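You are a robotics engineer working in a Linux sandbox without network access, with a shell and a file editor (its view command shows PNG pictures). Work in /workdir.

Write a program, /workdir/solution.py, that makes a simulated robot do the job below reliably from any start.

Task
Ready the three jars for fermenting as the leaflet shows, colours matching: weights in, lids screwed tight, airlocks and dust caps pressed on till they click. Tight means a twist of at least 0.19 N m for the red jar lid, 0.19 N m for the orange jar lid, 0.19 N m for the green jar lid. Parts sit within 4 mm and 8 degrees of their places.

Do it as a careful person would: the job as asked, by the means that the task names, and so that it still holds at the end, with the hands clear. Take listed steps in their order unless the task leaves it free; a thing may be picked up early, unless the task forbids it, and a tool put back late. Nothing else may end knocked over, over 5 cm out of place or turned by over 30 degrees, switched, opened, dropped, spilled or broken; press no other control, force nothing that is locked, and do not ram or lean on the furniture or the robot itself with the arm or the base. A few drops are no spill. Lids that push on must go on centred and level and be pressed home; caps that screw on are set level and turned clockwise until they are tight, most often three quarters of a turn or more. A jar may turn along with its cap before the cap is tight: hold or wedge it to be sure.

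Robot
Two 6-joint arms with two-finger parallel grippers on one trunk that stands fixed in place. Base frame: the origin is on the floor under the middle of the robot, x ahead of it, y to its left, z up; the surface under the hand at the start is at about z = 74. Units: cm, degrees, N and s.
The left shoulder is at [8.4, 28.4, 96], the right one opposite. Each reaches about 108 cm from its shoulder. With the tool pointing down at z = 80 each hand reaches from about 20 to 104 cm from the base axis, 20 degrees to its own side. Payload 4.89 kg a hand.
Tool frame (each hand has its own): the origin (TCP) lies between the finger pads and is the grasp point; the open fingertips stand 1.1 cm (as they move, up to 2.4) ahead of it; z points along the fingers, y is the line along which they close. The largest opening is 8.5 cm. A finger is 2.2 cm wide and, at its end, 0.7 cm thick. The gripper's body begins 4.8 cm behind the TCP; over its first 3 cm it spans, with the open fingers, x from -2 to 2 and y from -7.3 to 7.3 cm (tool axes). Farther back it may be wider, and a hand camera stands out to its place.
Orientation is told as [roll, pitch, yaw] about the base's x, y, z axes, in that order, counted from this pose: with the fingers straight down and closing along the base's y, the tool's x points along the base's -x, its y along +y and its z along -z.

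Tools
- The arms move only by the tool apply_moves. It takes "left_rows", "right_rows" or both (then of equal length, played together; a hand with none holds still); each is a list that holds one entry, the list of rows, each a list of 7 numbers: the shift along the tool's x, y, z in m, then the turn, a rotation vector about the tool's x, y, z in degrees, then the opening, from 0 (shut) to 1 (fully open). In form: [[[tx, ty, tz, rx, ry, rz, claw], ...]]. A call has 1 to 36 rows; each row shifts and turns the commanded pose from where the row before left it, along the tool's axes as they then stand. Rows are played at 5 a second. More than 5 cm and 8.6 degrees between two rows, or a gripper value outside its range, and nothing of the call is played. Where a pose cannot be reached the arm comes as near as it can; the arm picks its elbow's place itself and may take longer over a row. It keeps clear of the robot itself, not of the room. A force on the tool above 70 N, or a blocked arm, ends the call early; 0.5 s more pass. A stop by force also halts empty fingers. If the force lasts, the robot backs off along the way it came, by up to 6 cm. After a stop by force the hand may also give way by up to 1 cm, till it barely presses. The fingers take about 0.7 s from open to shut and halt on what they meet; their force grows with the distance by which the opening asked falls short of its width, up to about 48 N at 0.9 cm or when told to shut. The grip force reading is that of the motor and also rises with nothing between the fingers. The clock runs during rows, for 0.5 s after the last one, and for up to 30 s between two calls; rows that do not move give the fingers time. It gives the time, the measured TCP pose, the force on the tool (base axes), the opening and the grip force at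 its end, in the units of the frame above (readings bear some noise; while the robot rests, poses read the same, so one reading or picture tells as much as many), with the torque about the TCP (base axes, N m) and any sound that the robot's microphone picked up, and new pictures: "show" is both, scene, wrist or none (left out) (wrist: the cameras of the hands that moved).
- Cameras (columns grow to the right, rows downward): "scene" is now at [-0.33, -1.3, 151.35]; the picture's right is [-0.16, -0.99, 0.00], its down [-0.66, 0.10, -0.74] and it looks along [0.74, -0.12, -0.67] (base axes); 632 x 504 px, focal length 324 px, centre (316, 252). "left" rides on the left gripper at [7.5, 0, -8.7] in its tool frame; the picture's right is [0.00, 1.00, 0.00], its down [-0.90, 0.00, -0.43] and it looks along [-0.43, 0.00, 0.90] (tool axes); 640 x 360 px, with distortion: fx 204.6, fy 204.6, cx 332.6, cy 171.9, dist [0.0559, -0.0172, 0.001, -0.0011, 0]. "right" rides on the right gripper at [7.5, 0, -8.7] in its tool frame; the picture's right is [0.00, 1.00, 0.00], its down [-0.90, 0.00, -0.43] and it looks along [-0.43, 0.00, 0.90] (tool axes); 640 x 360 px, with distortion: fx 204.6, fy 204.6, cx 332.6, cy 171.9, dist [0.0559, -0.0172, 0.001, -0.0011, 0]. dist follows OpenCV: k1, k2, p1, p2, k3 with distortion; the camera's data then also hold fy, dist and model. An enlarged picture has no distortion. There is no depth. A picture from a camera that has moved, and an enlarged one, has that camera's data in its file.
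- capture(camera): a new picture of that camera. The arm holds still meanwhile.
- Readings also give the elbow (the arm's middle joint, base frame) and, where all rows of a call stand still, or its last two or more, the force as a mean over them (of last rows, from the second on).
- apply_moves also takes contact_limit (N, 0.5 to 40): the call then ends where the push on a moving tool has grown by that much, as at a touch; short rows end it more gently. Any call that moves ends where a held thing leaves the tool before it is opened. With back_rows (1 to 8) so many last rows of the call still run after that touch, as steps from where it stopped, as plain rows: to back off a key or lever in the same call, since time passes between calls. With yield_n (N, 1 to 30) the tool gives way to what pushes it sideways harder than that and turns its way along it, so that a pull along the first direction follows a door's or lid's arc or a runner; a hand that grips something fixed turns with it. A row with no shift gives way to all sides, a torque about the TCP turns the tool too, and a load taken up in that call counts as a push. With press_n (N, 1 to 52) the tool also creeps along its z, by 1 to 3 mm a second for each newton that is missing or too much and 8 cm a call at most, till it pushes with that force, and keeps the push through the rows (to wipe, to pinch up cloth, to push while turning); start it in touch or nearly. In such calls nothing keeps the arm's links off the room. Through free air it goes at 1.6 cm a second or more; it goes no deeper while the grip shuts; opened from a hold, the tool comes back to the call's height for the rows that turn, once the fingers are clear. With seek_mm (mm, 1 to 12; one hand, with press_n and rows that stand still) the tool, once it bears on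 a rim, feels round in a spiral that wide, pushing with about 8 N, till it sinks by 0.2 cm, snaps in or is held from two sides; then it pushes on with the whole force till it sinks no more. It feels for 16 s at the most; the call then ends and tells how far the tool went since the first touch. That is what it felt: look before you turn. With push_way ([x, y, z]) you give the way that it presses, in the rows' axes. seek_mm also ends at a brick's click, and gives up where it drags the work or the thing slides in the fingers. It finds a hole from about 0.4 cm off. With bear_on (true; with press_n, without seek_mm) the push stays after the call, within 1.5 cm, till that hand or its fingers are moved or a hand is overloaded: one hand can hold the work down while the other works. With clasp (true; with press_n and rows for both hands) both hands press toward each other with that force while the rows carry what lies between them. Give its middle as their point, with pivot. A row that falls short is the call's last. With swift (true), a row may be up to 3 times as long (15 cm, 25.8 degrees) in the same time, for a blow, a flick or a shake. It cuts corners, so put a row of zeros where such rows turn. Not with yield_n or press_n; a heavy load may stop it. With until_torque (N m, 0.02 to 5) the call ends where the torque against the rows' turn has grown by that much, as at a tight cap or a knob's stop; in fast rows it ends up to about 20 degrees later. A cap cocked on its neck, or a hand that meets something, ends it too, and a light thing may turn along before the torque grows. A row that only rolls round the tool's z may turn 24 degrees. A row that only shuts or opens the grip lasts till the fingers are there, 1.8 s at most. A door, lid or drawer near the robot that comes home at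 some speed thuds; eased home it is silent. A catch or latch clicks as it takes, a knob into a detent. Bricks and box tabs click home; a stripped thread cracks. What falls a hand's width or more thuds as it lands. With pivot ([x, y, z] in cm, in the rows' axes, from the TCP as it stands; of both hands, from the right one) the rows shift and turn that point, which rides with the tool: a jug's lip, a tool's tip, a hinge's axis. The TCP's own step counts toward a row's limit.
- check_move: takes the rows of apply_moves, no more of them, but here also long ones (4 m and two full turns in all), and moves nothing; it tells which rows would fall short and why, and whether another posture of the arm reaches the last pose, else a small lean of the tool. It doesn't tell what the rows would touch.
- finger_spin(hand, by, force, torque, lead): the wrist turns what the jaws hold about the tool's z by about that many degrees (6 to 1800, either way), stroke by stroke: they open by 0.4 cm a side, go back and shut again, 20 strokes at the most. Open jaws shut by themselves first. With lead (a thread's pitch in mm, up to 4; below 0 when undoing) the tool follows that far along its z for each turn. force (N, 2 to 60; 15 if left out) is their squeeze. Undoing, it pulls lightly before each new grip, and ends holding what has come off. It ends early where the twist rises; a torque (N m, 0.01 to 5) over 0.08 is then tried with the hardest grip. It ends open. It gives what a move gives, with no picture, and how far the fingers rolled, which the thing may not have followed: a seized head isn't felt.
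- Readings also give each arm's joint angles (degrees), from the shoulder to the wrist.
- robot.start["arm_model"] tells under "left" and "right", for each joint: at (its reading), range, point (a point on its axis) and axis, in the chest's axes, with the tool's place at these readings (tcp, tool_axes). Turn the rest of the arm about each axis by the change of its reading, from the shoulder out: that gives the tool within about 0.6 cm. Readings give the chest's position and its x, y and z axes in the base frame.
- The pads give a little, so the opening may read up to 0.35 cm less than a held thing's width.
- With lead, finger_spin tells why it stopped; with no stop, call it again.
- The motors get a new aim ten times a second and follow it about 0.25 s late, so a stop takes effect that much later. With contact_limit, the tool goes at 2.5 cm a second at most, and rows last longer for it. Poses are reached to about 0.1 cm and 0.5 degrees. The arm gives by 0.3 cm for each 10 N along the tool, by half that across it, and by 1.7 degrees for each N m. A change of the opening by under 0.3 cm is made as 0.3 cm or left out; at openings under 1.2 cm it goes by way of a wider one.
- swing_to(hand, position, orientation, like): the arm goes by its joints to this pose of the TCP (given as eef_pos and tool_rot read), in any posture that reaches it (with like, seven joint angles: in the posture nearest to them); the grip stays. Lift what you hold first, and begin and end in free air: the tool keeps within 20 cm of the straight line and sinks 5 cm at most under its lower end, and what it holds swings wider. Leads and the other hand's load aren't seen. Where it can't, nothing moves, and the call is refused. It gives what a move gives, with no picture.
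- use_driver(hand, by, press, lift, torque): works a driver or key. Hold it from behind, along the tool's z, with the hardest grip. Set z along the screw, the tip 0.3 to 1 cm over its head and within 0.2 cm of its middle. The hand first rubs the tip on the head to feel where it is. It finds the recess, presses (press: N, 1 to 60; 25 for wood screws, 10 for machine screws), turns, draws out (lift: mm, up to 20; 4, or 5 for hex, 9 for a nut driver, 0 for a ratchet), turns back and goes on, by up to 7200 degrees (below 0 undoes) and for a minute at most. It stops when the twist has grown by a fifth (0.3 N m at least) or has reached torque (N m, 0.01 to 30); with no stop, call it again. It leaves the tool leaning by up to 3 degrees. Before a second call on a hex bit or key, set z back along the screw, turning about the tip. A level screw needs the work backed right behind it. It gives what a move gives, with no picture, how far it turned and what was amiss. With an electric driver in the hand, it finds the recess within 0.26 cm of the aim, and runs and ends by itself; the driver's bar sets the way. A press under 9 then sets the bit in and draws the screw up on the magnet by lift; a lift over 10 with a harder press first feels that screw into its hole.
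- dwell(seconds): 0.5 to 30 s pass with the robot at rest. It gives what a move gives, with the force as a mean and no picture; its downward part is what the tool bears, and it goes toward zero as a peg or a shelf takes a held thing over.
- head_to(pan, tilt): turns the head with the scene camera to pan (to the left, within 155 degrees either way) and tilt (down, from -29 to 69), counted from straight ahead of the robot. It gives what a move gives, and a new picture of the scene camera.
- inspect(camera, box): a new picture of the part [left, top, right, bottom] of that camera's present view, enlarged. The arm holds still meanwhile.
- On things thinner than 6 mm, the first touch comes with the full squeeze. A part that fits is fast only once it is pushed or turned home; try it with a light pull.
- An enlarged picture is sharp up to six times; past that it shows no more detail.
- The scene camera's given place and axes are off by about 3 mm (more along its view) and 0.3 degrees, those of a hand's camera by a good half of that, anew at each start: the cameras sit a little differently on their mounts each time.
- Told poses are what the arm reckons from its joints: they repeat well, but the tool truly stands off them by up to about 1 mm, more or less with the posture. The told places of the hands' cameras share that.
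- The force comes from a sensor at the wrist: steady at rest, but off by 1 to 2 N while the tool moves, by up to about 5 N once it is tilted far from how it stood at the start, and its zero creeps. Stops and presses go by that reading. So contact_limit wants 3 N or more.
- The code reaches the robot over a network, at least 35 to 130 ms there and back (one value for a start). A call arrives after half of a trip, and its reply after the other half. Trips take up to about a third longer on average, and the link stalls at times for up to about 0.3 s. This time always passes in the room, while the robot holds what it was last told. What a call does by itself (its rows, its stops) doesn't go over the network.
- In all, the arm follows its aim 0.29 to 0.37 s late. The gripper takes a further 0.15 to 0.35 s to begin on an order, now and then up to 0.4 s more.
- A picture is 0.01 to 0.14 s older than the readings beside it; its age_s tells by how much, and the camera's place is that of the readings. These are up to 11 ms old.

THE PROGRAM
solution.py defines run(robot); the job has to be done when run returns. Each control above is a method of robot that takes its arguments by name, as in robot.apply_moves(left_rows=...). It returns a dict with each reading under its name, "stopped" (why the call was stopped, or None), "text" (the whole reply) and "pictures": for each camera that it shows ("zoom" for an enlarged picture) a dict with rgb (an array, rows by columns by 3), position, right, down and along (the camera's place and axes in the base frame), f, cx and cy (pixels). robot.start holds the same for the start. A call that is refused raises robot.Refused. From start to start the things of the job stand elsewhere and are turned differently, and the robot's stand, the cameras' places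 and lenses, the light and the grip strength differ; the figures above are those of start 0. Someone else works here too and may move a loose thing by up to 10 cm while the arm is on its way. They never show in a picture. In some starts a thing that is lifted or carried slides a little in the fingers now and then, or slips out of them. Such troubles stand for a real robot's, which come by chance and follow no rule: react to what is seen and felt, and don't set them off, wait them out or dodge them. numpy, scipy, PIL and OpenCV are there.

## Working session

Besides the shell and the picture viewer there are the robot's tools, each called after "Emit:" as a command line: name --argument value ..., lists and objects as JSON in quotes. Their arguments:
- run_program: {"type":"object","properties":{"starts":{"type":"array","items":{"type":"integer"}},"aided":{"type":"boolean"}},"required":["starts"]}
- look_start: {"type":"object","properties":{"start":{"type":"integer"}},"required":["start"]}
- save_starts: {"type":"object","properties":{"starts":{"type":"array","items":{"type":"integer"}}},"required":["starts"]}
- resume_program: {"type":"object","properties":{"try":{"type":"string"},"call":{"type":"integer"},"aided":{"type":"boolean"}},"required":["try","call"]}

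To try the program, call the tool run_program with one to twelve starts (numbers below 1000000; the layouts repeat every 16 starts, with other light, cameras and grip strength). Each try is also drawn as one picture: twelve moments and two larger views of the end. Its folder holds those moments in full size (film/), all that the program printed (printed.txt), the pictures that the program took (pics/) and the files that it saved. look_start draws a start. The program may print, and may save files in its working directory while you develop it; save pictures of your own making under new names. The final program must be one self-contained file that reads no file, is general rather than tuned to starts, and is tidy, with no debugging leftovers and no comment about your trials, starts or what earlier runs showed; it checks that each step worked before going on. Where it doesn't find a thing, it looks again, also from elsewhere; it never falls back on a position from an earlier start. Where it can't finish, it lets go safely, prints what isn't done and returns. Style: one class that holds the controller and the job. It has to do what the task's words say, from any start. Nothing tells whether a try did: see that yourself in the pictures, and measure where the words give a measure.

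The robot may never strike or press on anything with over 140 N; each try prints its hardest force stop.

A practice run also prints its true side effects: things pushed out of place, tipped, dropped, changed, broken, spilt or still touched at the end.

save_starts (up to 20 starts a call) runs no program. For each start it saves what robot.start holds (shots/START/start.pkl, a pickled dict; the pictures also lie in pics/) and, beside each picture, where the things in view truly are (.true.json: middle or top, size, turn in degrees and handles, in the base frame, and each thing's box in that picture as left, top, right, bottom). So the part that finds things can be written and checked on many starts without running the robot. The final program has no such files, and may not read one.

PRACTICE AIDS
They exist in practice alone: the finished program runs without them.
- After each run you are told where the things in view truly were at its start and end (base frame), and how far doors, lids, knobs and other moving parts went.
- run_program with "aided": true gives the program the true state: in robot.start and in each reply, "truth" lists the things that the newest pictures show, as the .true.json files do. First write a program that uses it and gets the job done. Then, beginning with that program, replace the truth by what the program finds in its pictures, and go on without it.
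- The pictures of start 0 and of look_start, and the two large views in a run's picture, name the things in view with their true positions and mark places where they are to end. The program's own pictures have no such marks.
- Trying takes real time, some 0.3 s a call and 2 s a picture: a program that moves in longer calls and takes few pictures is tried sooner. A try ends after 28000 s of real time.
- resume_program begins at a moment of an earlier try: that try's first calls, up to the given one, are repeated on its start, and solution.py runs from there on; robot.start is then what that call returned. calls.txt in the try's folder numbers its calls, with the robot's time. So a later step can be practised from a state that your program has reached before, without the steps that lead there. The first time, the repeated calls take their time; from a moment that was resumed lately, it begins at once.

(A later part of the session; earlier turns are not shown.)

```bash
cd /workdir && cat src/c_plan.py src/d_move.py
```

```text
    # ---------------------------------------------------------------- planning

    def seated(self, kind, colour):
        """A part as it will sit on the jar of a colour."""
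        stack = self.stacks[colour]
        below = [part for part in stack if part.kind != "weight"]
        place = below[-1].pos if below else self.holder.pos + POCKETS[colour] * self.holder.rot[:, 0]
        return Record(kind=kind, name="seat", colour=colour, rot=np.eye(3),
                      pos=np.append(place[:2], TABLE + SHAPES[kind].seat))

    def loose(self):
        """The parts that are known to lie about."""
        return [part for part in self.parts if part.pos is not None and part.stack is None]

    @staticmethod
    def grasp_poses(part, yaws, tilts, endwise=False):
        """Tool poses that hold a part where it rests, with the fingertips clear of the table."""
        shape = SHAPES[part.kind]
        poses = np.zeros((len(yaws), 5))
        poses[:, 3], poses[:, 4] = yaws, tilts
        along = frames(poses)[..., 2]
        if endwise:
            return moved(poses, middle(part) + (shape.radius - 0.2 - tip_reach(shape.height)) * along)
        pinch = part.pos + shape.pinch * part.rot[:, 2]
        lowest = pinch[2] + shape.depth * along[:, 2] - 0.6 * length(along[:, :2])
        poses[:, 2] = np.maximum(TABLE + 0.3 - lowest, 0)
        return moved(poses, pinch + (shape.depth - tip_reach(shape.width)) * along)

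    @staticmethod
    def gripped(part, pos, rot):
        """A part's pose in the tool's axes, once the shutting fingers have lined it up."""
        load = in_tool(part, pos, rot)
        centre, axis = middle(load) * (1, 0, 1), load.rot[:, 2]
        load.rot = turn(X, -90 * np.sign(axis[1])) if abs(axis[1]) > 0.8 else turn(Y, 180 + attitude(load))
        load.pos = centre - load.rot[:, 2] * SHAPES[part.kind].height / 2
        return load

    @staticmethod
    def hover_rise(part):
        """How far over its grasp the open hand waits and looks."""
        shape = SHAPES[part.kind]
        return 4.2 if lean_of(part) else max(4.2, shape.height - shape.pinch + 2.5)

    def grasps(self, part, obstacles, price=lambda hand, tilt: 0):
        """The free grasps on a resting part, the best first.

        price gives the cost of going on with a hand at an attitude, or None where that can't be.
        """
        shape, lean, found = SHAPES[part.kind], lean_of(part), []
        if lean == 90:
            ways = [(heading(part.rot[:, 2]) + flip + skew, tilt, abs(skew) / 6, False)
                    for flip in (0, 180) for skew in (0, -10, 10, -25, 25) for tilt in TILTS]
            ways += [(heading(part.rot[:, 2]) + flip, tilt, 12, True)
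                     for flip in (90, 270) for tilt in TILTS]
        else:
            ways = [(yaw, tilt, 0, False) for yaw in YAWS for tilt in TILTS]
        for hand, endwise in product(SIDES, sorted({way[3] for way in ways})):
            yaws, tilts, costs = np.transpose([way[:3] for way in ways if way[3] == endwise])
            poses = self.grasp_poses(part, yaws, tilts, endwise)
            axes = part.rot[:, 2] @ frames(poses)
            attitudes = np.rint(np.degrees(np.arctan2(-axes[:, 0], -axes[:, 2])))
            costs += np.array([price(hand, 180 if endwise else tilt) for tilt in attitudes], float)
            spare, poses[:, 3], _ = arm(hand, moved(poses, self.hover_rise(part) * UP))
            costs += np.abs(tilts) / 20 + np.abs(poses[:, 3]) / 150 + 1 / (0.5 + np.abs(spare))
            keep = np.isfinite(costs) & (spare > 0)
            if not keep.any():
                continue
            poses, costs, width = poses[keep], costs[keep], shape.height if endwise else shape.width
            slacks = np.minimum([1.4, 0.9, 0.45], (8.5 - width) / 2)
            column = np.concatenate([moved(poses, rise * UP) for rise in (0, 2, self.hover_rise(part))])
            gaps = np.array([clearance(hand, column, width + 2 * slack, None, obstacles).reshape(3, -1).min(0)
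                             for slack in slacks])
            gaps = np.minimum(gaps, clearance(hand, poses, width, None, obstacles))
            risks = np.where(gaps > 0.15, 2.5 / np.maximum(gaps, 0.15) + 1.5 / slacks[:, None], np.inf)
            found += [Record(hand=hand, pose=pose, endwise=endwise, width=width, cost=cost + risk.min(),
                             opening=width + 2 * slacks[risk.argmin()])
                      for pose, cost, risk in zip(poses, costs, risks.T) if np.isfinite(risk.min())]
        return sorted(found, key=lambda grasp: grasp.cost)

    @staticmethod
    def releases(hand, load, centre, tilt, rise, peek, obstacles):
        """The free ways to bring a load's middle down to a place and let go, the best first.

        Each begins at a pose that is higher by rise, and aside by peek to clear the camera's view.
        """
        shape = SHAPES[load.kind]
        width = shape.height if abs(load.rot[1, 2]) > 0.8 else shape.width
        poses = np.array([(0, 0, 0, yaw, tilt) for yaw in YAWS])
        poses = moved(poses, centre - frames(poses) @ middle(load))
        looks = moved(poses, rise * UP + peek * turn(UP, YAWS) @ X)
        spare, looks[:, 3], _ = arm(hand, looks)
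        if (spare < 0).all():
            return []
        poses[:, 3] = arm(hand, poses)[1]
        column = np.concatenate([poses, moved(poses, rise / 2 * UP), moved(poses, (rise - 1.2) * UP)])
        gaps = np.minimum(clearance(hand, column, min(width + 1.2, 8.5), None, obstacles).reshape(3, -1).min(0),
                          clearance(hand, looks, width, load, obstacles) - 0.4)
        found = [Record(pose=pose, look=look, cost=2.5 / gap + 1 / (0.5 + room) + abs(pose[3]) / 150)
                 for pose, look, gap, room in zip(poses, looks, gaps, spare)
                 if gap > 0.4 and abs(pose[3] - look[3]) < 1]
        return sorted(found, key=lambda release: release.cost)

    def mountings(self, hand, load, colour):
        """The ways to mount a held part on the jar of a colour, the best first."""
        shape, tilt = SHAPES[load.kind], attitude(load)
        if abs(load.rot[1, 2]) > 0.8 or not shape.tilts[0] <= tilt <= shape.tilts[2]:
            return []
        obstacles = self.things(self.holder, load.part, *self.stacks[colour])
        return self.releases(hand, load, middle(self.seated(load.kind, colour)), tilt, shape.entry + 2.2,
                             3 if tilt < 20 else 0, obstacles)

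    def mounting_price(self, part, colour):
        """A function that gives the cost of mounting a part with a hand at a tilt, or None."""
        @cache
        def price(hand, tilt):
            seated = copy_of(self.seated(part.kind, colour), part=part)
            pose = self.grasp_poses(seated, [0], [tilt])[0]
            for way in self.mountings(hand, self.gripped(seated, pose[:3], frames(pose)), colour):
                return way.cost + abs(tilt - SHAPES[part.kind].tilts[1]) / 10
            return None
        return price

    def free_spots(self, part, start, goal):
        """Places to put a part down on its way from start to goal, the best first."""
        spots = self.table_spots(8)
        shape = SHAPES[part.kind]
        room = np.min([distance(thing, spots + UP) for thing in self.things(part) + self.kept_clear], 0)
        room -= shape.height / 2 if part.kind == "airlock" else shape.radius
        costs = (length(spots - start) + length(spots - goal)) / 10 + 12 / np.clip(room, 1, 6)
        costs += np.maximum(self.stretch(spots) - 82, 0) / 3 + 1.5 * ~self.on_table(spots, 13)
        usable = (room > 1.5) & (length((spots - start)[:, :2]) > 3)
        return spots[usable][np.argsort(costs[usable])]

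    def stopover(self, part, colour, holds, start, lean):
        """Of the holds (hand, load), the first that can put a part down where it is easy to mount
        from, with the way to do so; failing that, where a hand can at least take it up well."""
        coming = [self.seated(kind, jar) for kind in STAGES[:STAGES.index(part.kind) + 1] for jar in COLOURS]
        obstacles, price = self.things(part), self.mounting_price(part, colour)
        spots = self.free_spots(part, start, self.seated(part.kind, colour).pos)
        tilts = [wrap(attitude(load) + np.array([-lean, lean])) * (abs(load.rot[1, 2]) < 0.8) for _, load in holds]
        for onward, limit in ((price, 11), (price, 99), (lambda hand, tilt: 0, 6), (None, 0)):
            for spot in spots[:250]:
                centre = middle(resting(part, spot, 0, lean))
                for number, (hand, load) in enumerate(holds):
                    ways = self.releases(hand, load, centre, min(tilts[number], key=abs), 4, 0, obstacles)
                    for way in ways[::2] if lean == 90 else ways[:1]:
                        put = in_base(load, way.pose[:3], frames(way.pose))
                        if not onward or any(grasp.cost < limit
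                                             for grasp in self.grasps(put, obstacles + coming, onward)):
                            return number, way
        raise RuntimeError(f"there is no room to put the {part.kind} down")

    def choose_grasp(self, part, colour, aside):
        """The grasp to take a part with: one that can mount it unless it is only to be put aside,
        else one that can bring it to a better place. None if it can't be taken as things stand."""
        obstacles = self.things(part)
        direct = [] if aside else self.grasps(part, obstacles, self.mounting_price(part, colour))
        if direct and direct[0].cost < 14:
            return copy_of(direct[0], direct=True)
        grasps = self.grasps(part, obstacles)
        if direct and direct[0].cost < grasps[0].cost + 12:
            return copy_of(direct[0], direct=True)
        sorts = {}
        for grasp in grasps:
            load = self.gripped(part, grasp.pose[:3], frames(grasp.pose))
            if grasp.cost < grasps[0].cost + 3:
                sorts.setdefault((grasp.hand, round(attitude(load))), (grasp, load))
        if not sorts:
            return None
        choice = list(sorts.values())[:3]
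        number, _ = self.stopover(part, colour, [(grasp.hand, load) for grasp, load in choice],
                                  part.pos, lean_of(part))
        return copy_of(choice[number][0], direct=False, cost=choice[number][0].cost + 12)

    def route(self, hand, goal, width, load):
        """Poses to pass on a free way to the goal, found on a roadmap that is checked as needed."""
        ends = np.array([self.pose(hand), goal])
        ends[:, 3] = arm(hand, ends)[1]
        obstacles, chance = self.things(), np.random.default_rng(0)
        base = ARM_BASE * (1, -SIDES[hand], 1)
        nodes = [moved(end, rise * UP + pull * (base - end[:3]) * (1, 1, 0)) * (1, 1, 1, 1, keep)
                 for end in ends for rise in (0, 4, 9, 15, 22) for pull in (0, 0.05, 0.15) for keep in (1, 0)]
        nodes += [moved(end, -back * frames(end)[:, 2]) for end in ends for back in (5, 12)]
        spread = chance.normal(size=(150, 5)) * (10, 10, 11, 20, 15)
        spread[:, 2] = np.abs(spread[:, 2])
        nodes = np.unique(np.concatenate([nodes, np.linspace(*ends, 150) + spread]).round(3), axis=0)
        at_ends = clearance(hand, ends, width, load, obstacles)

        def free(poses, margin):
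            near = length(poses[:, None, :2] - ends[:, :2]) < 3
            needed = np.where(near, np.minimum(at_ends - 0.1, margin), margin).min(1)
            low = np.where(near.any(1), 0, 3.6)
            spare, yaws, _ = arm(hand, poses)
            return ((clearance(hand, poses, width, load, obstacles, low) >= needed)
                    & (np.abs(yaws - poses[:, 3]) < 1)
                    & ((spare > 0) | (length(poses[:, None] - ends).min(1) < 1.5)))

        for margin in (2.0, 0.8):
            stops = np.concatenate([ends, nodes[free(nodes, margin)]])
            spans = length((stops[:, None] - stops) * (1, 1, 1.3, 0.2, 0.3))
            costs, checked = spans + 3, set()
            for _ in range(600):
                total, previous = dijkstra(costs, indices=0, return_predecessors=True)
                if np.isinf(total[1]):
                    break
                path = [1]
                while path[0] != 0:
                    path.insert(0, previous[path[0]])
                for a, b in set(zip(path, path[1:])) - checked:
                    if not free(np.linspace(stops[a], stops[b], 3 + int(spans[a, b] / 1.2))[1:-1], margin).all():
                        costs[a, b] = costs[b, a] = np.inf
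                        break
                    checked.add((a, b))
                else:
                    return stops[path]
        raise RuntimeError(f"the {hand} arm has no free way")

    def viewpoint(self, target, facing=None):
        """A hand and a free pose from which its camera looks down on a point, or at an upright face."""
        best = (np.inf, None, None)
        poses = np.array([(0, 0, 0, yaw, tilt) for yaw in YAWS for tilt in TILTS])
        sight = frames(poses) @ CAMERA_SIGHT
        for hand, away in product(SIDES, (22, 28)):
            tried = moved(poses, target - away * sight - frames(poses) @ CAMERA_PLACE)
            wanted = -UP if facing is None else -(UP + facing) / np.sqrt(2)
            costs = 10 * length(sight - wanted) + away / 10 + np.abs(arm(hand, tried)[1]) / 100
            costs[clearance(hand, tried, 8.5, None, self.things(), 6) < 2.5] = np.inf
            best = min(best, (costs.min(), hand, tried[costs.argmin()]), key=lambda option: option[0])
        if best[1] is None:
            raise RuntimeError("no camera can be brought to look there")
        return best[1:]

    def holder_goal(self):
        """The nearest pose of the holder at which an upright hand reaches all its pockets, and the
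        parts that are in the way there."""
        holder, best = self.holder, (np.inf, None, None)
        shifts = np.array([(x, y, 0) for x in np.arange(-20, 6, 0.5) for y in np.arange(-15, 15.5, 0.5)])
        for swing in (0, -6, 6, -12, 12, -19, 19, -26, 26, -45, 45):
            rot = turn(UP, swing) @ holder.rot
            pockets = holder.pos + shifts[:, None] + np.outer(list(POCKETS.values()), rot[:, 0])
            tried = shifts[(self.stretch(pockets).max(1) < 88.8) & self.on_table(pockets, 9).all(1)]
            costs = length(tried) + abs(swing) / 12 + 4 * (length(tried) > 4.5) + 4 * (abs(swing) > 26)
            blocked = []
            for thing in self.things(holder):
                if thing.kind in SHAPES:
                    points = load_balls(thing)[:, :3]
                else:
                    box = corners(thing)
                    points = np.concatenate([np.linspace(box[i], box[(i + 1) % 4], 20) for i in range(4)])
                points[:, 2] = TABLE + 1
                needed = min(2.2 if thing.kind == "airlock" else 1.2, distance(holder, points).min() - 0.05)
                gaps = [distance(copy_of(holder, rot=turn(UP, t * swing) @ holder.rot),
                                 points - t * tried[:, None]).min(1) for t in (0.33, 0.67, 1)]
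                blocked.append((thing, np.min(gaps, 0) < needed))
                costs[blocked[-1][1]] += 3.5 if thing.kind in SHAPES else np.inf
            if len(costs) and costs.min() < best[0]:
                best = (costs.min(), copy_of(holder, pos=holder.pos + tried[costs.argmin()], rot=rot),
                        [thing for thing, hits in blocked if hits[costs.argmin()]])
        if best[1] is None:
            raise RuntimeError("there is no room for the holder within reach")
        return best[1:]

    def holder_carry(self, goal):
        """A hand and the poses that carry the holder to its goal by the wood between two pockets."""
        holder, best = self.holder, (np.inf, None, None)
        swing = wrap(heading(goal.rot[:, 0]) - heading(holder.rot[:, 0]))
        for hand, web, flip, tilt in product(SIDES, (-4.25, 4.25), (-90, 90), range(-32, 33, 8)):
            poses = np.array([(*(place.pos + web * place.rot[:, 0] + 1.5 * UP),
                               heading(holder.rot[:, 0]) + flip + turned, tilt)
                              for place, turned in ((holder, 0), (goal, swing))])
            along = frames(poses)[..., 2]
            poses = moved(poses, 0.7 * along * (1, 1, 0) - tip_reach(WEB) * along)
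            way = np.concatenate([np.linspace(*poses, 6), moved(poses, 4.5 * UP)])
            spare, yaws, _ = arm(hand, way)
            gap = clearance(hand, way, WEB + 2, None, self.things(holder)).min()
            if gap > 0.5 and np.ptp(yaws) < 90:
                cost = abs(tilt) / 8 + 2 / gap + 1 / (0.5 + spare.min()) + abs(yaws[0]) / 150
                best = min(best, (cost, hand, poses), key=lambda option: option[0])
        return best[1:]

    # ---------------------------------------------------------------- moving

    def frame(self, hand):
        """The measured place and axes of a tool."""
        rot = Rotation.from_euler("xyz", self.state[hand + "_tool_rot"], degrees=True).as_matrix()
        return np.array(self.state[hand + "_eef_pos"], float), rot @ DOWNWARD

    def pose(self, hand):
        pos, rot = self.frame(hand)
        return np.array([*pos, heading(rot[:, 1]) - 90, np.degrees(np.arctan2(-rot[2, 0], -rot[2, 2]))])

    def width(self, hand):
        return self.state[hand + "_width"]

    def held(self):
        """The held part, in the base frame."""
        return in_base(self.load, *self.frame(self.load.hand))

    def play(self, hand, rows, **options):
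        """Plays rows of shifts and turns; gives why they were stopped, if they were."""
        rows = [[*map(float, row), self.opening[hand] / 8.5] for row in rows]
        for first in range(0, len(rows), 36):
            reply = self.robot.apply_moves(**{hand + "_rows": [rows[first:first + 36]]}, **options)
            self.state.update(reply)
            self.clicked |= bool(re.search(r"heard:.*(snap|click)", reply["text"]))
            if reply["stopped"]:
                return reply["stopped"]
        return None

    def follow(self, hand, poses, **options):
        """Moves through the poses, a row each; gives why it was stopped, if it was."""
        pos, rot = self.frame(hand)
        rows = []
        for pose, axes in zip(poses, frames(np.array(poses))):
            rows.append([*(pose[:3] - pos) @ rot / 100,
                         *Rotation.from_matrix(rot.T @ axes).as_rotvec(degrees=True)])
            pos, rot = pose[:3], axes
        stopped = self.play(hand, rows, **options)
        if self.load and ("left the tool" in (stopped or "") or self.width(hand) < self.load.width - 0.6):
            self.play(hand, np.zeros((5, 6)))
            if self.width(hand) < 0.7:
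                part, self.load = self.load.part, None
                part.last_seen = pos
                raise RuntimeError(f"the {part.name} slipped out of the fingers")
        return stopped

    def glide(self, hand, goal, step=1.5, **options):
        """Moves straight to a pose close by; gives why it was stopped, if it was."""
        start = self.pose(hand)
        start[3] = goal[3] + wrap(start[3] - goal[3])
        count = int(max(length(goal[:3] - start[:3]) / step, length(goal[3:] - start[3:]) / 6)) + 1
        return self.follow(hand, np.linspace(start, goal, count + 1)[1:], **options)

    def rise(self, hand, height):
        """Goes straight up, as far as asked or as the arm reaches."""
        poses = moved(np.tile(self.pose(hand), (8, 1)), np.linspace(height, 0, 8)[:, None] * UP)
        self.glide(hand, poses[np.argmax(arm(hand, poses)[0] > -0.3)], 1.2)

    def grip(self, hand, opening):
        self.opening[hand] = float(min(opening, 8.5))
        self.play(hand, np.zeros((2, 6)))

    def travel(self, hand, goal, opening=None):
        """Moves to a pose on a free way, with the other arm out of it."""
        other = next(name for name in SIDES if name != hand)
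        if goal is not PARKED[hand]:
            self.park(other)
        if opening is not None:
            self.opening[hand] = float(opening)
        for _ in range(3):
            path = self.route(hand, goal, max(self.width(hand), self.opening[hand]), self.load)
            poses = []
            for start, end in zip(path, path[1:]):
                count = max(length(end[:3] - start[:3]) / 4, length(end[3:] - start[3:]) / 8)
                steps = np.cumsum([0.3, 0.6, *np.ones(max(0, int(count - 0.9))), 0.6, 0.3, 0.1])
                poses += [start + (end - start) * step / steps[-1] for step in steps]
            if self.follow(hand, poses):
                break
            pos, rot = self.frame(hand)
            if length(pos - goal[:3]) < 0.7 and np.abs(rot - frames(goal)).max() < 0.04:
                return
        raise RuntimeError(f"the {hand} arm didn't get where it should")

    def park(self, hand):
        """Takes an empty hand off the table and out of the scene camera's view."""
        if length(self.frame(hand)[0] - PARKED[hand][:3]) > 3:
            self.travel(hand, PARKED[hand])

    def press(self, hand, force, rows):
        """Presses straight down with a force for some rows."""
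        down = -self.frame(hand)[1][2]
        return self.play(hand, np.zeros((rows, 6)), press_n=force, push_way=down.tolist())
```

```bash
cd /workdir && cat src/e_job.py
```

```text
    # ---------------------------------------------------------------- keeping track of the table

    def missing(self):
        return [part for part in self.parts
                if part.pos is None and not (self.load and self.load.part is part)]

    def scan(self, view):
        """Looks in a picture for every part whose place isn't known."""
        for part in self.missing():
            self.search(view, part)

    def look_down(self, target, facing=None):
        """Brings a hand's camera over a point and takes a wide picture round it."""
        hand, pose = self.viewpoint(target, facing)
        self.travel(hand, pose, 8.5)
        return self.look(hand, target[None], 15)

    def survey(self):
        """Checks with the scene camera where the loose things are."""
        for hand in SIDES:
            self.park(hand)
        view = self.panorama()
        for thing in (self.holder, self.rack):
            if thing.pos is None or self.share_of(view, thing, "table") > 0.15:
                self.search(view, thing)
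        for part in self.loose():
            if self.share_of(view, part, "table") > 0.3 and not self.refind(view, part):
                part.last_seen, part.pos = part.pos, None
        self.scan(view)
        return view

    def hunt(self, everywhere):
        """Looks with the hand cameras for the missing parts: where they were last, behind the tall
        things, and if need be all over the table."""
        places = [part.last_seen for part in self.missing() if hasattr(part, "last_seen")]
        places += [lift(self.scene, project(self.scene, middle(thing)), TABLE)
                   for thing in self.things() if thing.kind in ("jar", "holder")]
        if everywhere:
            places += list(self.table_spots(9))
        visited = []
        for place in places:
            place = np.append(place[:2], TABLE)
            if self.missing() and all(length(place - other) > 11 for other in visited):
                visited.append(place)
                with suppress(RuntimeError):
                    self.scan(self.look_down(place))

    def get_bearings(self):
        """Finds the table, the holder with its labels, and the parts."""
        for hand in SIDES:
            if self.width(hand) < 8.4:
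                self.grip(hand, 8.5)
            self.calibrate(hand)
            self.glide(hand, PARKED[hand], 4)
        for pan, tilt in ((-5, 40), (20, 45), (-30, 45)):
            picture = self.robot.head_to(pan=pan, tilt=tilt)["pictures"]["scene"]
            self.scene = self.develop(self.view_of(picture, "scene"))
            self.find_table(self.scene)
            view = self.survey()
            if self.holder.pos is not None:
                break
        else:
            raise RuntimeError("the jar holder isn't to be seen")
        votes, coarse = self.label_votes(view), self.holder.pos
        across = self.holder.rot[:, 1] * -np.sign(self.holder.rot[0, 1])
        for facing in (None, across, -across):
            view = self.look_down(self.holder.pos, facing)
            if self.refind(view, self.holder) or self.search(view, self.holder):
                votes += self.label_votes(view)
                if abs(votes) > 0.25:
                    break
        if votes < 0:
            self.holder.rot = turn(UP, 180) @ self.holder.rot
        if length(self.holder.pos - coarse) < 2.5:
            self.camera_error["scene"] = self.holder.pos - coarse
            for thing in self.things(self.holder) + [self.table]:
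                thing.pos = thing.pos + self.camera_error["scene"]
        self.scan(view)
        self.hunt(everywhere=False)

    def watch(self, hand, part, margin):
        """Finds a loose part with a hand's camera, again and again till it lies still."""
        for _ in range(12):
            before = middle(part)
            view = self.look(hand, surface(part), margin)
            if not self.refind(view, part):
                view = self.look(hand, surface(part), 16)
                if not self.search(view, part):
                    part.last_seen, part.pos = part.pos, None
                    raise RuntimeError(f"the {part.name} is no longer where it was")
            if length(middle(part) - before) < (0.5 if lean_of(part) == 90 else 1.5):
                break
            self.robot.dwell(seconds=1.5)
        return view

    # ---------------------------------------------------------------- taking up and putting down

    def take(self, part, grasp):
        """Takes a part up, looking at it from above and again between the open fingers."""
        hand, rise, lean = grasp.hand, self.hover_rise(part), lean_of(part)
        planned, axis = grasp.pose, heading(part.rot[:, 2])

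        def aim():
            swing = wrap(heading(part.rot[:, 2]) - axis) if lean == 90 else 0
            pose = self.grasp_poses(part, [planned[3] + swing], [planned[4]], grasp.endwise)[0]
            column = np.array([moved(pose, height * UP) for height in (0, rise / 2, rise - 1)])
            if (lean_of(part) != lean or abs(swing) > 15 or length(pose[:2] - self.frame(hand)[0][:2]) > 1.8
                    or clearance(hand, column, grasp.opening, None, self.things(part)).min() < 0.1):
                raise RuntimeError(f"the {part.name} doesn't lie as the grasp was planned")
            return pose

        self.travel(hand, moved(planned, rise * UP), grasp.opening)
        view = self.watch(hand, part, 4)
        for other in self.things(part, self.leaflet):
            if getattr(other, "stack", None) is None and distance(other, middle(part)) < 6:
                if self.in_sight(view, other, outline(other, view.eye)[0]).mean() > 0.4:
                    self.refind(view, other)
        self.glide(hand, moved(aim(), (rise - 1) * UP))
        try:
            if self.glide(hand, aim(), 0.45, contact_limit=5) and length((aim() - self.pose(hand))[:3]) > 0.3:
                raise RuntimeError(f"the fingers met something beside the {part.name}")
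            self.watch(hand, part, 1.5)
            pose, (pos, rot) = aim(), self.frame(hand)
            if length(pose[:2] - pos[:2]) > 0.08:
                self.glide(hand, pose, 0.45, contact_limit=5)
            self.grip(hand, 0)
            if abs(self.width(hand) - grasp.width) > 0.45:
                self.grip(hand, grasp.opening)
                raise RuntimeError(f"the fingers didn't shut on the {part.name} as they should")
            self.load = copy_of(self.gripped(part, *self.frame(hand)), hand=hand, part=part, lean=lean,
                                width=self.width(hand), origin=part.pos)
            part.pos = None
        finally:
            self.rise(hand, rise)

    def check_load(self, view):
        """Sees how the held part sits in the fingers; tells whether it has slid."""
        held, (pos, rot) = self.held(), self.frame(self.load.hand)
        pinch = held.pos + SHAPES[held.kind].pinch * held.rot[:, 2]
        fitted, support = max((self.fit(view, held, rot.T * [[spread], [0.04], [spread]], [swing * rot[:, 1]], pinch)
                               for spread, swing in ((0.15, 2), (0.5, 10))), key=lambda result: result[1])
        slid = length(surface(fitted) - surface(held)).max() > 0.25
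        if support > 0.5 and slid:
            self.load = in_tool(fitted, pos, rot)
        return support > 0.5 and slid

    def let_go(self, opening, rise):
        """Opens the fingers and lifts the hand off the part."""
        hand, self.load = self.load.hand, None
        self.grip(hand, opening)
        self.rise(hand, rise)

    def put_aside(self, colour):
        """Puts the held part down at a free place, from where it can go on to its jar."""
        hand, part, lean = self.load.hand, self.load.part, self.load.lean
        for _ in range(4):
            _, way = self.stopover(part, colour, [(hand, self.load)], self.held().pos, lean)
            put = in_base(self.load, way.pose[:3], frames(way.pose))
            self.travel(hand, way.look)
            if not self.check_load(self.look(hand, surface(self.held()))):
                break
        self.glide(hand, moved(way.pose, 0.8 * UP), 0.5, contact_limit=4)
        self.glide(hand, moved(way.pose, -0.6 * UP), 0.12, contact_limit=3)
        if self.frame(hand)[0][2] > way.pose[2] + 0.9:
            self.kept_clear.append(put)
            self.rise(hand, 3)
            raise RuntimeError(f"something lies where the {part.name} was to go")
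        self.place(part, resting(part, middle(self.held()), heading(put.rot[:, 2]), lean))
        self.let_go(self.load.width + 1.2, 4)

    # ---------------------------------------------------------------- mounting

    def find_seat(self, view, colour):
        """Refines the place of what the next part goes into or onto."""
        below = [self.holder] + [part for part in self.stacks[colour] if part.kind != "weight"]
        fitted, support = self.fit_resting(view, below[-1], 0.25)
        if support > 0.55:
            self.place(below[-1], fitted)
        return support > 0.55

    def line_up(self, colour):
        """Brings the held part over its seat and sees both; gives the tool's yaw there, or None if
        the part can't be mounted as it is held."""
        hand, kind = self.load.hand, self.load.kind
        for attempt in range(4):
            ways = self.mountings(hand, self.load, colour)
            if not ways:
                return None
            seat = self.seated(kind, colour)
            self.travel(hand, ways[0].look)
            view = self.look(hand, surface(self.held(), seat), 3 if kind == "jar" else 1.8)
            slid = self.check_load(view)
            if not self.find_seat(view, colour):
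                view = self.look(hand, surface(self.holder), 8)
                if not self.refind(view, self.holder):
                    self.search(view, self.holder)
            elif not slid:
                return ways[0].pose[3]
        raise RuntimeError(f"the seat of the {self.load.name} isn't to be seen clearly")

    def insert(self, colour, yaw):
        """Lowers the held part into its seat, trying a little aside if it lands on the rim."""
        hand, shape = self.load.hand, SHAPES[self.load.kind]
        seat = self.seated(self.load.kind, colour).pos
        pose = np.array([0, 0, 0, yaw, attitude(self.load)])
        pose = moved(pose, seat - frames(pose) @ self.load.pos)
        for aside in (0 * X, *circle(0, 0.17, 4)[0], *circle(0, 0.3, 6)[0]):
            self.glide(hand, moved(pose, aside + (shape.entry + 0.7) * UP), 1)
            error = (seat + aside - self.held().pos) * (1, 1, 0)
            if length(error) > 0.04:
                self.play(hand, [[*error @ self.frame(hand)[1] / 100, 0, 0, 0]])
            count = int((shape.entry + 1.1) / 0.16) + 1
            self.play(hand, [[*-0.0016 * self.frame(hand)[1][2], 0, 0, 0]] * count, contact_limit=3.5)
            if self.width(hand) < 0.7:
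                break
            if self.held().pos[2] < seat[2] + min(shape.entry - 0.42, 0.8):
                return
            self.rise(hand, 0.8)
        self.rise(hand, 2.5)
        raise RuntimeError(f"the {self.load.name} doesn't go into its seat")

    def roll(self, hand, degrees, step, **options):
        """Turns the upright tool clockwise; gives the angle turned and why it stopped, if it did."""
        count, room = int(np.ceil(abs(degrees) / step)), self.roll_room(hand)
        stopped = self.play(hand, [[0, 0, 0, 0, 0, degrees / count]] * count, **options)
        return room - self.roll_room(hand), stopped

    def roll_room(self, hand):
        """How far the last joint can still turn the tool clockwise."""
        return 168 - SIDES[hand] * self.state[hand + "_joint angles"][6]

    def screw_down(self):
        """Screws the held lid tight, wedging the jar in its pocket by pressing on it."""
        hand, turned = self.load.hand, 0
        zero = self.state[hand + "_moment"][2]
        for _ in range(14):
            if self.roll_room(hand) < 45:
                self.press(hand, 1, 3)
                self.grip(hand, self.load.width + 1.4)
                self.roll(hand, self.roll_room(hand) - 330, 22)
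                zero = self.state[hand + "_moment"][2]
                self.grip(hand, 0)
            angle, stopped = self.roll(hand, self.roll_room(hand), 12, press_n=12, until_torque=0.12)
            turned += angle
            if stopped and self.roll_room(hand) >= 30:
                turned += self.roll(hand, 30, 2, press_n=23, until_torque=0.27 - (self.state[hand + "_moment"][2] - zero))[0]
                if self.state[hand + "_moment"][2] - zero > 0.24:
                    break
        self.press(hand, 1, 3)
        return True

    def press_home(self):
        """Presses the held airlock or cap down till it clicks, at last with the fingertips on its top."""
        hand, shape = self.load.hand, SHAPES[self.load.kind]
        start = self.frame(hand)[0][2]
        for force in (14, 22, 30, 38, 46):
            if not self.clicked and self.frame(hand)[0][2] > start - 0.35:
                self.press(hand, force, 4)
        self.press(hand, 3, 3)
        return self.clicked

    def mount(self, colour):
        """Mounts the held part on the jar of a colour; tells whether it can be, as it is held."""
        part, shape = self.load.part, SHAPES[self.load.kind]
        yaw = self.line_up(colour)
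        if yaw is None:
            return False
        self.clicked = False
        self.insert(colour, yaw)
        part.fast = True
        if part.kind == "lid":
            part.fast = self.screw_down()
        elif part.kind in ("airlock", "cap"):
            part.fast = self.press_home()
        self.place(part, self.seated(part.kind, colour))
        part.stack = colour
        self.stacks[colour].append(part)
        self.let_go(shape.width + (0.55 if part.kind == "weight" else 1.2), self.hover_rise(part))
        return True

    # ---------------------------------------------------------------- the job

    def shift(self, part, colour):
        """Moves a loose part to a free place, or else a neighbour that keeps the hands from it."""
        for thing in sorted(self.loose(), key=lambda other: other.mishaps + distance(other, middle(part)))[:4]:
            goal = thing.colour if thing.colour in COLOURS else colour
            grasp = self.choose_grasp(thing, goal, aside=True)
            if grasp:
                thing.mishaps += 1
                self.take(thing, grasp)
                return self.put_aside(goal)
        raise RuntimeError(f"no hand can get at the {part.name}")

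    def fetch_holder(self):
        """One step toward having the holder where an upright hand reaches all its pockets."""
        goal, blockers = self.holder_goal()
        self.kept_clear = [goal]
        if blockers:
            return self.shift(blockers[0], "orange")
        hand, poses = self.holder_carry(goal)
        if hand is None:
            return self.shift(self.holder, "orange")
        self.travel(hand, moved(poses[0], 4.5 * UP), WEB + 2)
        before = self.holder.pos
        view = self.look(hand, surface(self.holder))
        if not self.refind(view, self.holder) or length(self.holder.pos - before) > 0.6:
            self.search(view, self.holder)
            raise RuntimeError("the holder has moved")
        poses = moved(poses, self.holder.pos - before)
        if not self.glide(hand, poses[0], 0.45, contact_limit=5):
            self.grip(hand, 0)
            if abs(self.width(hand) - WEB) < 0.6:
                self.rise(hand, 0.6)
                self.glide(hand, moved(poses[1], 0.6 * UP), 0.5, contact_limit=8)
                self.glide(hand, moved(self.pose(hand), -UP), 0.12, contact_limit=4)
                self.place(self.holder, goal)
            self.grip(hand, WEB + 1.2)
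        self.rise(hand, 4.5)
        view = self.look(hand, surface(self.holder))
        return self.refind(view, self.holder) or self.search(view, self.holder)

    def holder_in_reach(self):
        return all(self.stretch(self.seated("jar", colour).pos) < 89.4 for colour in COLOURS)

    def advance(self, kind):
        """One step toward having a part of this kind on every jar."""
        level = STAGES.index(kind)
        options = [(grasp.cost + 3 * part.mishaps, part, colour, grasp)
                   for part in self.loose() for colour in COLOURS
                   if part.kind == kind and part.colour in (colour, "white") and len(self.stacks[colour]) == level
                   for grasp in [self.choose_grasp(part, colour, aside=False) or Record(cost=np.inf)]]
        if not options:
            self.survey()
            return self.hunt(everywhere=True)
        cost, part, colour, grasp = min(options, key=lambda option: option[0])
        if np.isinf(cost):
            return self.shift(part, colour)
        seat, fixed = self.seated(kind, colour), self.things(*self.loose())
        for other in self.loose() if grasp.direct and kind != "weight" else []:
            if other is not part and length((other.pos - seat.pos)[:2]) < 32:
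                now, then = ([way.cost for way in self.grasps(other, obstacles)[:1]] or [99]
                             for obstacles in (fixed, fixed + [seat]))
                if then[0] > now[0] + 5:
                    return self.shift(other, colour)
        part.mishaps += 1
        self.take(part, grasp)
        part.mishaps -= 1
        if not (grasp.direct and self.mount(colour)):
            self.put_aside(colour)

    def persist(self, step, finished):
        """Repeats a step till its aim is reached, sorting out what goes wrong on the way."""
        mishaps = 0
        for _ in range(30):
            if finished():
                return
            missing = len(self.missing())
            try:
                if self.load:
                    self.put_aside(self.load.colour if self.load.colour in COLOURS else "orange")
                step()
            except RuntimeError as mishap:
                print(f"Trying again: {mishap}.")
                mishaps += 1
                if mishaps > 10:
                    raise
                if len(self.missing()) > missing and not self.load:
                    self.survey()
                    self.hunt(everywhere=False)
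        raise RuntimeError("the work makes no headway")

    def run(self):
        try:
            self.get_bearings()
            self.persist(self.fetch_holder, self.holder_in_reach)
            self.kept_clear = []
            for level, kind in enumerate(STAGES):
                self.persist(lambda: self.advance(kind),
                             lambda: all(len(stack) > level for stack in self.stacks.values()))
        except (RuntimeError, self.robot.Refused) as trouble:
            print(f"Giving up: {trouble}.")
        for hand in SIDES:
            with suppress(RuntimeError, self.robot.Refused):
                self.park(hand)


def run(robot):
    JarSetter(robot).run()
```

```bash
cd /workdir && cat dev.py sim.py u.py mont.py; ls runs; ls runs/012_start5
```

```text
# ======================= development only =======================
import pickle, time, traceback, copy, builtins
np.set_printoptions(precision=2, suppress=True, linewidth=200)
_log = []
def log(*a): _log.append(' '.join(map(str, a)))
def print(*a): log('PRINT', *a); builtins.print(*a)
def tname(t):
    if t.kind == 'weight': return 'pickling weight'
    if t.kind == 'holder': return 'jar holder'
    if t.kind == 'jar': return {'red': 'radish', 'orange': 'carrot', 'green': 'bean'}[t.colour] + ' jar'
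    return t.colour + {'lid': ' jar lid', 'cap': ' dust cap', 'airlock': ' airlock'}.get(t.kind, '?')
class Proxy:
    def __init__(s, r): s.r = r; s.start = r.start; s.Refused = r.Refused; s.n = 0; s.truth = []; s.zooms = 0; s.last = None
    def __getattr__(s, k):
        def f(**kw):
            s.n += 1; r = getattr(s.r, k)(**kw); s.last = r
            if k == 'inspect': s.zooms += 1
            t = r.get('truth')
            if t and r.get('pictures'): s.truth = t['things'] if isinstance(t, dict) else t
            return r
        return f
class Dev(JarSetter):
    fits = []; marks = {}
    def err(s, t):
        c = [x for x in s.robot.truth if x['name'] == tname(t)]
        if not c: return ''
        x = min(c, key=lambda x: length(x['centre'] - middle(t)))
        return f"err {middle(t) - x['centre']} tilt {np.degrees(np.arccos(np.clip(t.rot[2,2],-1,1))):.1f}/{x['tilt']}"
    def snapshot(s): return pickle.dumps({k: v for k, v in vars(s).items() if k not in ('robot', 'scene', 'state')} | dict(state={k: v for k, v in s.state.items() if k.startswith(('left', 'right'))}))
    def play(s, hand, rows, **o):
        r = super().play(hand, rows, **o); d = s.state
        extra = [l[:90] for l in d['text'].split('\n') if not l.startswith(('left_', 'right_', 'chest', 'head pan', 'time_s')) and 'joints allow' not in l and 'stops so far' not in l]
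        import sys
        f = sys._getframe(1)
        while f.f_code.co_name in ('follow',): f = f.f_back
        log(f"  #{s.robot.n} t{d['time_s']} {f.f_code.co_name} {hand[0]} n{len(rows)}", s.pose(hand), 'F', d[hand + '_ft_force'], 'M', d[hand + '_moment'], 'w', d[hand + '_width'], d[hand + '_grip_force'], {k: v for k, v in o.items() if k != 'push_way'} or '', ' / '.join(extra).replace('the force on the tool changed by as much as was asked','TOUCH'))
        return r
    def fit(s, view, thing, shifts, turns=(), pivot=None):
        f, q = super().fit(view, thing, shifts, turns, pivot)
        import sys
        fr = sys._getframe(1)
        while fr.f_code.co_name in ('fit_resting', '<genexpr>'): fr = fr.f_back
        if view.camera != 'scene':
            s.fits.append(dict(by=fr.f_code.co_name, zoom=s.robot.zooms - 1, view={k: v for k, v in vars(view).items() if k not in ('rgb', 'tints', 'shades')}, args=pickle.dumps((thing, shifts, turns, pivot)), out=pickle.dumps(f), q=q, me=s.snapshot(), truth=s.robot.truth, n=s.robot.n))
            log(f"  fit{len(s.fits)-1} z{s.robot.zooms-1} {fr.f_code.co_name} {thing.name} q{q:.2f} d{middle(f) - middle(thing)}", s.err(f), ('prior ' + s.err(thing)) if pivot is not None else '')
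        return f, q
    def take(s, p, g):
        log(f"TAKE {p.name} {middle(p)} {g.hand} {g.pose} open {g.opening:.1f} cost {g.cost:.1f} direct {g.direct}"); return super().take(p, g)
    def advance(s, kind):
        s.marks[s.robot.n] = s.snapshot(), pickle.dumps({k: v for k, v in vars(s.scene).items() if k not in ('rgb', 'tints', 'shades')}); log('ADVANCE', kind, 'call', s.robot.n); return super().advance(kind)
    def mount(s, c):
        log('MOUNT', s.load.name, c); return super().mount(c)
    def put_aside(s, *a):
        log('ASIDE', s.load.name); return super().put_aside(*a)
    def label_votes(s, v):
        r = super().label_votes(v); log('votes', r); return r
    def get_bearings(s):
        super().get_bearings(); log('cam', s.camera_error, 'missing', [p.name for p in s.missing()])
RESUME = None
def run(robot):
    J = Dev(Proxy(robot)); t = time.time()
    try:
        if RESUME:
            me, scene, start = pickle.loads(RESUME); me = pickle.loads(me); me['state'].update({k: v for k, v in robot.start.items()})
            vars(J).update(me); J.scene = Record(**pickle.loads(scene)); J.get_bearings = lambda: None
            J.robot.start = dict(pictures={c: dict(f=204.6, cx=332.6, cy=171.9, rgb=np.zeros((504, 632, 3) if c == 'scene' else (360, 640, 3), np.uint8)) for c in ('scene', 'left', 'right')})
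            J.snapshot = lambda: b''
        J.run()
    except Exception: print(traceback.format_exc()[-900:])
    finally:
        builtins.print(f"real {time.time() - t:.0f}s cpu {time.process_time():.0f}s calls {J.robot.n} zooms {J.robot.zooms}", {c: ''.join(p.kind[0] + ('' if p.fast else '!') for p in st) for c, st in J.stacks.items()})
        open('log.txt', 'w').write('\n'.join(_log) + '\n'); pickle.dump((J.fits, J.marks), open('fits.pkl', 'wb'))
"""offline planning test: python sim.py layouts... (>=16: random layouts)"""
import sys,time,pickle,traceback
from main import *
from u import truth
np.set_printoptions(precision=1,suppress=True,linewidth=200)
class Refused(Exception): pass
class Fake:
    Refused=Refused
    def __init__(s):
        s.p={h:PARKED[h][:3].copy() for h in SIDES}; s.R={h:DOWNWARD.copy() for h in SIDES}; s.w={h:8.5 for h in SIDES}; s.t=0; s.calls=0; s.floor=0; s.start=s.read()
    def read(s):
        d={'stopped':None,'text':''}
        for h in SIDES: d.update({h+'_eef_pos':s.p[h].copy(),h+'_tool_rot':Rotation.from_matrix(s.R[h]@DOWNWARD).as_euler('xyz',degrees=True),h+'_width':s.w[h]})
        return d
    def apply_moves(s,**k):
        s.calls+=1
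        for h in SIDES:
            for r in k.get(h+'_rows',[[]])[0]:
                assert length(np.array(r[:3]))<=.05 and length(np.array(r[3:6]))<=8.6,r
                s.p[h]+=s.R[h]@r[:3]*100; s.R[h]=s.R[h]@turn(np.array(r[3:6]),1); s.w[h]=max(r[6]*8.5,s.floor); s.t+=.2
        s.t+=.6; return s.read()
def layout(n):
    if n<16:
        T=truth(n); L={}
        h=[t for t in T if 'holder' in t['name']][0]; L['holder']=(h['centre'],h['yaw'])
        L['rack']=([90.3,{0:-43.6,11:-25.4,6:-34.2}.get(n,h['centre'][1]-30.3)],-90); L['leaf']=({0:104.3,2:102.5,6:103,7:103.5}.get(n,107),h['centre'][1]-5)
        ws=iter(('first','second','third'))
        for t in T:
            m=t['name'].replace('radish','red').replace('carrot','orange').replace('bean','green').replace('jar lid','lid').replace('dust ','')
            if 'weight' in m: m=next(ws)+' weight'
            L[m]=(t['centre'],t['yaw'],t['tilt'])
        return L
    g=np.random.default_rng(n); hy=g.uniform(-24,5)
    return dict(holder=([g.uniform(80,92),hy],g.choice([-90+g.uniform(-6,6),g.uniform(-180,180)])),rack=([90.3,hy-30.3],-90),leaf=(g.uniform(106,109),hy-5),g=g)
class Sim(JarSetter):
    def setup(s,n):
        L=layout(n); s.log=[]
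        s.table=Record(kind='table',pos=np.array([94,L['holder'][0][1]-6,71.]),rot=np.eye(3),size=np.array([73,129.,3]))
        s.leaflet=Record(kind='leaflet',name='leaflet',pos=np.array([L['leaf'][0]+8,L['leaf'][1],74]),rot=np.eye(3),size=np.array([16,44,28.]))
        for t in(s.holder,s.rack): t.pos=np.array([*L[t.name][0][:2],74.]); t.rot=turn(UP,L[t.name][1])
        for p in s.parts:
            if p.name in L:
                c,y,t=L[p.name]; r=resting(p,np.array(c),y,90*round(t/90)); r.pos[2]+=.7*(p.kind=='airlock' and t<45)
            else:
                g=L.get('g') or np.random.default_rng(0); hy=s.holder.pos[1]
                lo,hi={'jar':(-5,50),'weight':(-12,45),'lid':(-55,8),'airlock':(-48,0),'cap':(-35,30)}[p.kind]
                while True:
                    r=resting(p,np.array([g.uniform(65,106),hy+g.uniform(lo,hi)]),g.uniform(0,360),90*(p.kind=='airlock'))
                    if s.stretch(r.pos)<104 and min(distance(o,load_balls(r)[:,:3]).min() for o in s.things())>1.3: break
            p.pos,p.rot=r.pos,r.rot
    def get_bearings(s): pass
    def look(s,*a): return Record(eye=np.array([0,0,150.]))
    def watch(s,*a): return s.look()
    def in_sight(s,*a): return np.zeros(1)
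    def refind(s,*a): return True
    def find_seat(s,*a): return True
    def check_load(s,*a): return False
    def check_mounted(s,*a): return True
    def spot_is_bare(s,*a): return True
    def final_check(s): return True
    def screw_down(s): return True
    def press_home(s): return True
    def take(s,p,g):
        s.robot.floor=g.width; s.log.append(f"{p.name[0]}{p.kind[0].upper()}:{g.hand[0]}{g.pose[4]:.0f}{'E'*int(g.endwise)}({g.cost:.0f})"); super().take(p,g)
    def put_aside(s,c):
        p=s.load.part; super().put_aside(c); s.log[-1]+=f'>[{p.pos[0]:.0f},{p.pos[1]:.0f}]'
    def holder_carry(s,g):
        r=super().holder_carry(g); s.robot.floor=WEB; s.log.append(f'HOLDER{r[0]} {length(g.pos-s.holder.pos):.1f}cm {wrap(heading(g.rot[:,0])-heading(s.holder.rot[:,0])):.0f}deg'); return r
if __name__=='__main__':
  brief=sys.argv[1]=='-b'
  for n in map(int,sys.argv[1+brief:]):
    J=Sim(Fake()); J.setup(n); t=time.time()
    try: J.run()
    except Exception: traceback.print_exc()
    ok=sum(map(len,J.stacks.values()))==15
    print(n,'OK' if ok else 'FAIL',f'cpu{time.time()-t:.0f} sim{J.robot.t:.0f} ops{len(J.log)}',' '.join(x for x in J.log if not ok or not brief and('>' in x or 'HOLD' in x or int(x.split('(')[1].split(')')[0])>9)),flush=True)
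import json,numpy as np,cv2
def load(path):
    path=path.replace('.png','')
    c=json.load(open(path+'.json')); c={k:(np.array(v) if isinstance(v,list) else v) for k,v in c.items()}
    c['rgb']=cv2.imread(path+'.png')[:,:,::-1].copy(); return c
def proj(c,P):
    v=(np.asarray(P,float)-c['position'])@np.array([c['right'],c['down'],c['along']]).T
    x=v[...,0]/v[...,2]; y=v[...,1]/v[...,2]
    if 'dist' in c:
        k1,k2,p1,p2,k3=c['dist']; r=x*x+y*y; g=1+k1*r+k2*r*r
        x,y=x*g+2*p1*x*y+p2*(r+2*x*x),y*g+p1*(r+2*y*y)+2*p2*x*y
    return np.stack([c['cx']+c['f']*x-.5,c['cy']+c['f']*y-.5],-1)
def rect(c,o,a,b,ra,rb,s,gam=1):
    A,Bq=np.meshgrid(np.arange(ra[0],ra[1],1/s),np.arange(rb[0],rb[1],1/s))
    uv=proj(c,np.array(o)+A[...,None]*np.array(a)+Bq[...,None]*np.array(b)).astype(np.float32)
    im=cv2.remap(c['rgb'],uv[...,0],uv[...,1],cv2.INTER_CUBIC)[:,:,::-1]
    im=(255*(im/255.)**gam).astype(np.uint8).copy(); g=im.copy()
    for x in range(int(np.ceil(ra[0])),int(ra[1])+1):
        X=int(round((x-ra[0])*s)); cv2.line(g,(X,0),(X,9999),(0,255,255),1); cv2.putText(im,str(x),(X+1,10),0,.35,(0,0,255))
    for y in range(int(np.ceil(rb[0])),int(rb[1])+1):
        Y=int(round((y-rb[0])*s)); cv2.line(g,(0,Y),(9999,Y),(0,255,255),1); cv2.putText(im,str(y),(0,Y-1),0,.35,(0,0,255))
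    return cv2.addWeighted(im,.78,g,.22,0)
import glob
def truth(s):
    t={}
    for c in ('scene','left','right'):
        for x in json.load(open(f'/workdir/shots/{s%16}/pics/000_{c}.true.json'))['things']: t[(x['name'],tuple(x['centre']))]=x
    return list(t.values())
DS=[0,2,3,6,7,10,11,12,14]
def zooms(s): return sorted(glob.glob(f'/workdir/runs/011_start{s}/pics/*zoom.png'))
import sys
from PIL import Image
out=sys.argv[1]; cols=int(sys.argv[2]); sc=float(sys.argv[3]); fs=sys.argv[4:]
ims=[Image.open(f).convert('RGB') for f in fs]
ims=[i.resize((int(i.width*sc),int(i.height*sc)),Image.LANCZOS) if sc!=1 else i for i in ims]
w=max(i.width for i in ims); h=max(i.height for i in ims)
M=Image.new('RGB',(w*cols,h*((len(ims)+cols-1)//cols)))
from PIL import ImageDraw
for k,i in enumerate(ims):
    M.paste(i,((k%cols)*w,(k//cols)*h)); ImageDraw.Draw(M).text(((k%cols)*w+2,(k//cols)*h+2),fs[k].split('/')[-1],fill=(255,255,0))
M.save(out)
002_start1
003_start1
004_start0
005_start0
006_start0
007_start0
008_start0
009_start0
010_start4
011_start0
011_start10
011_start11
011_start12
011_start14
011_start2
011_start3
011_start6
011_start7
012_start5
calls.txt
film
film.png
fits.pkl
log.txt
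pics
printed.txt
solution.py
```

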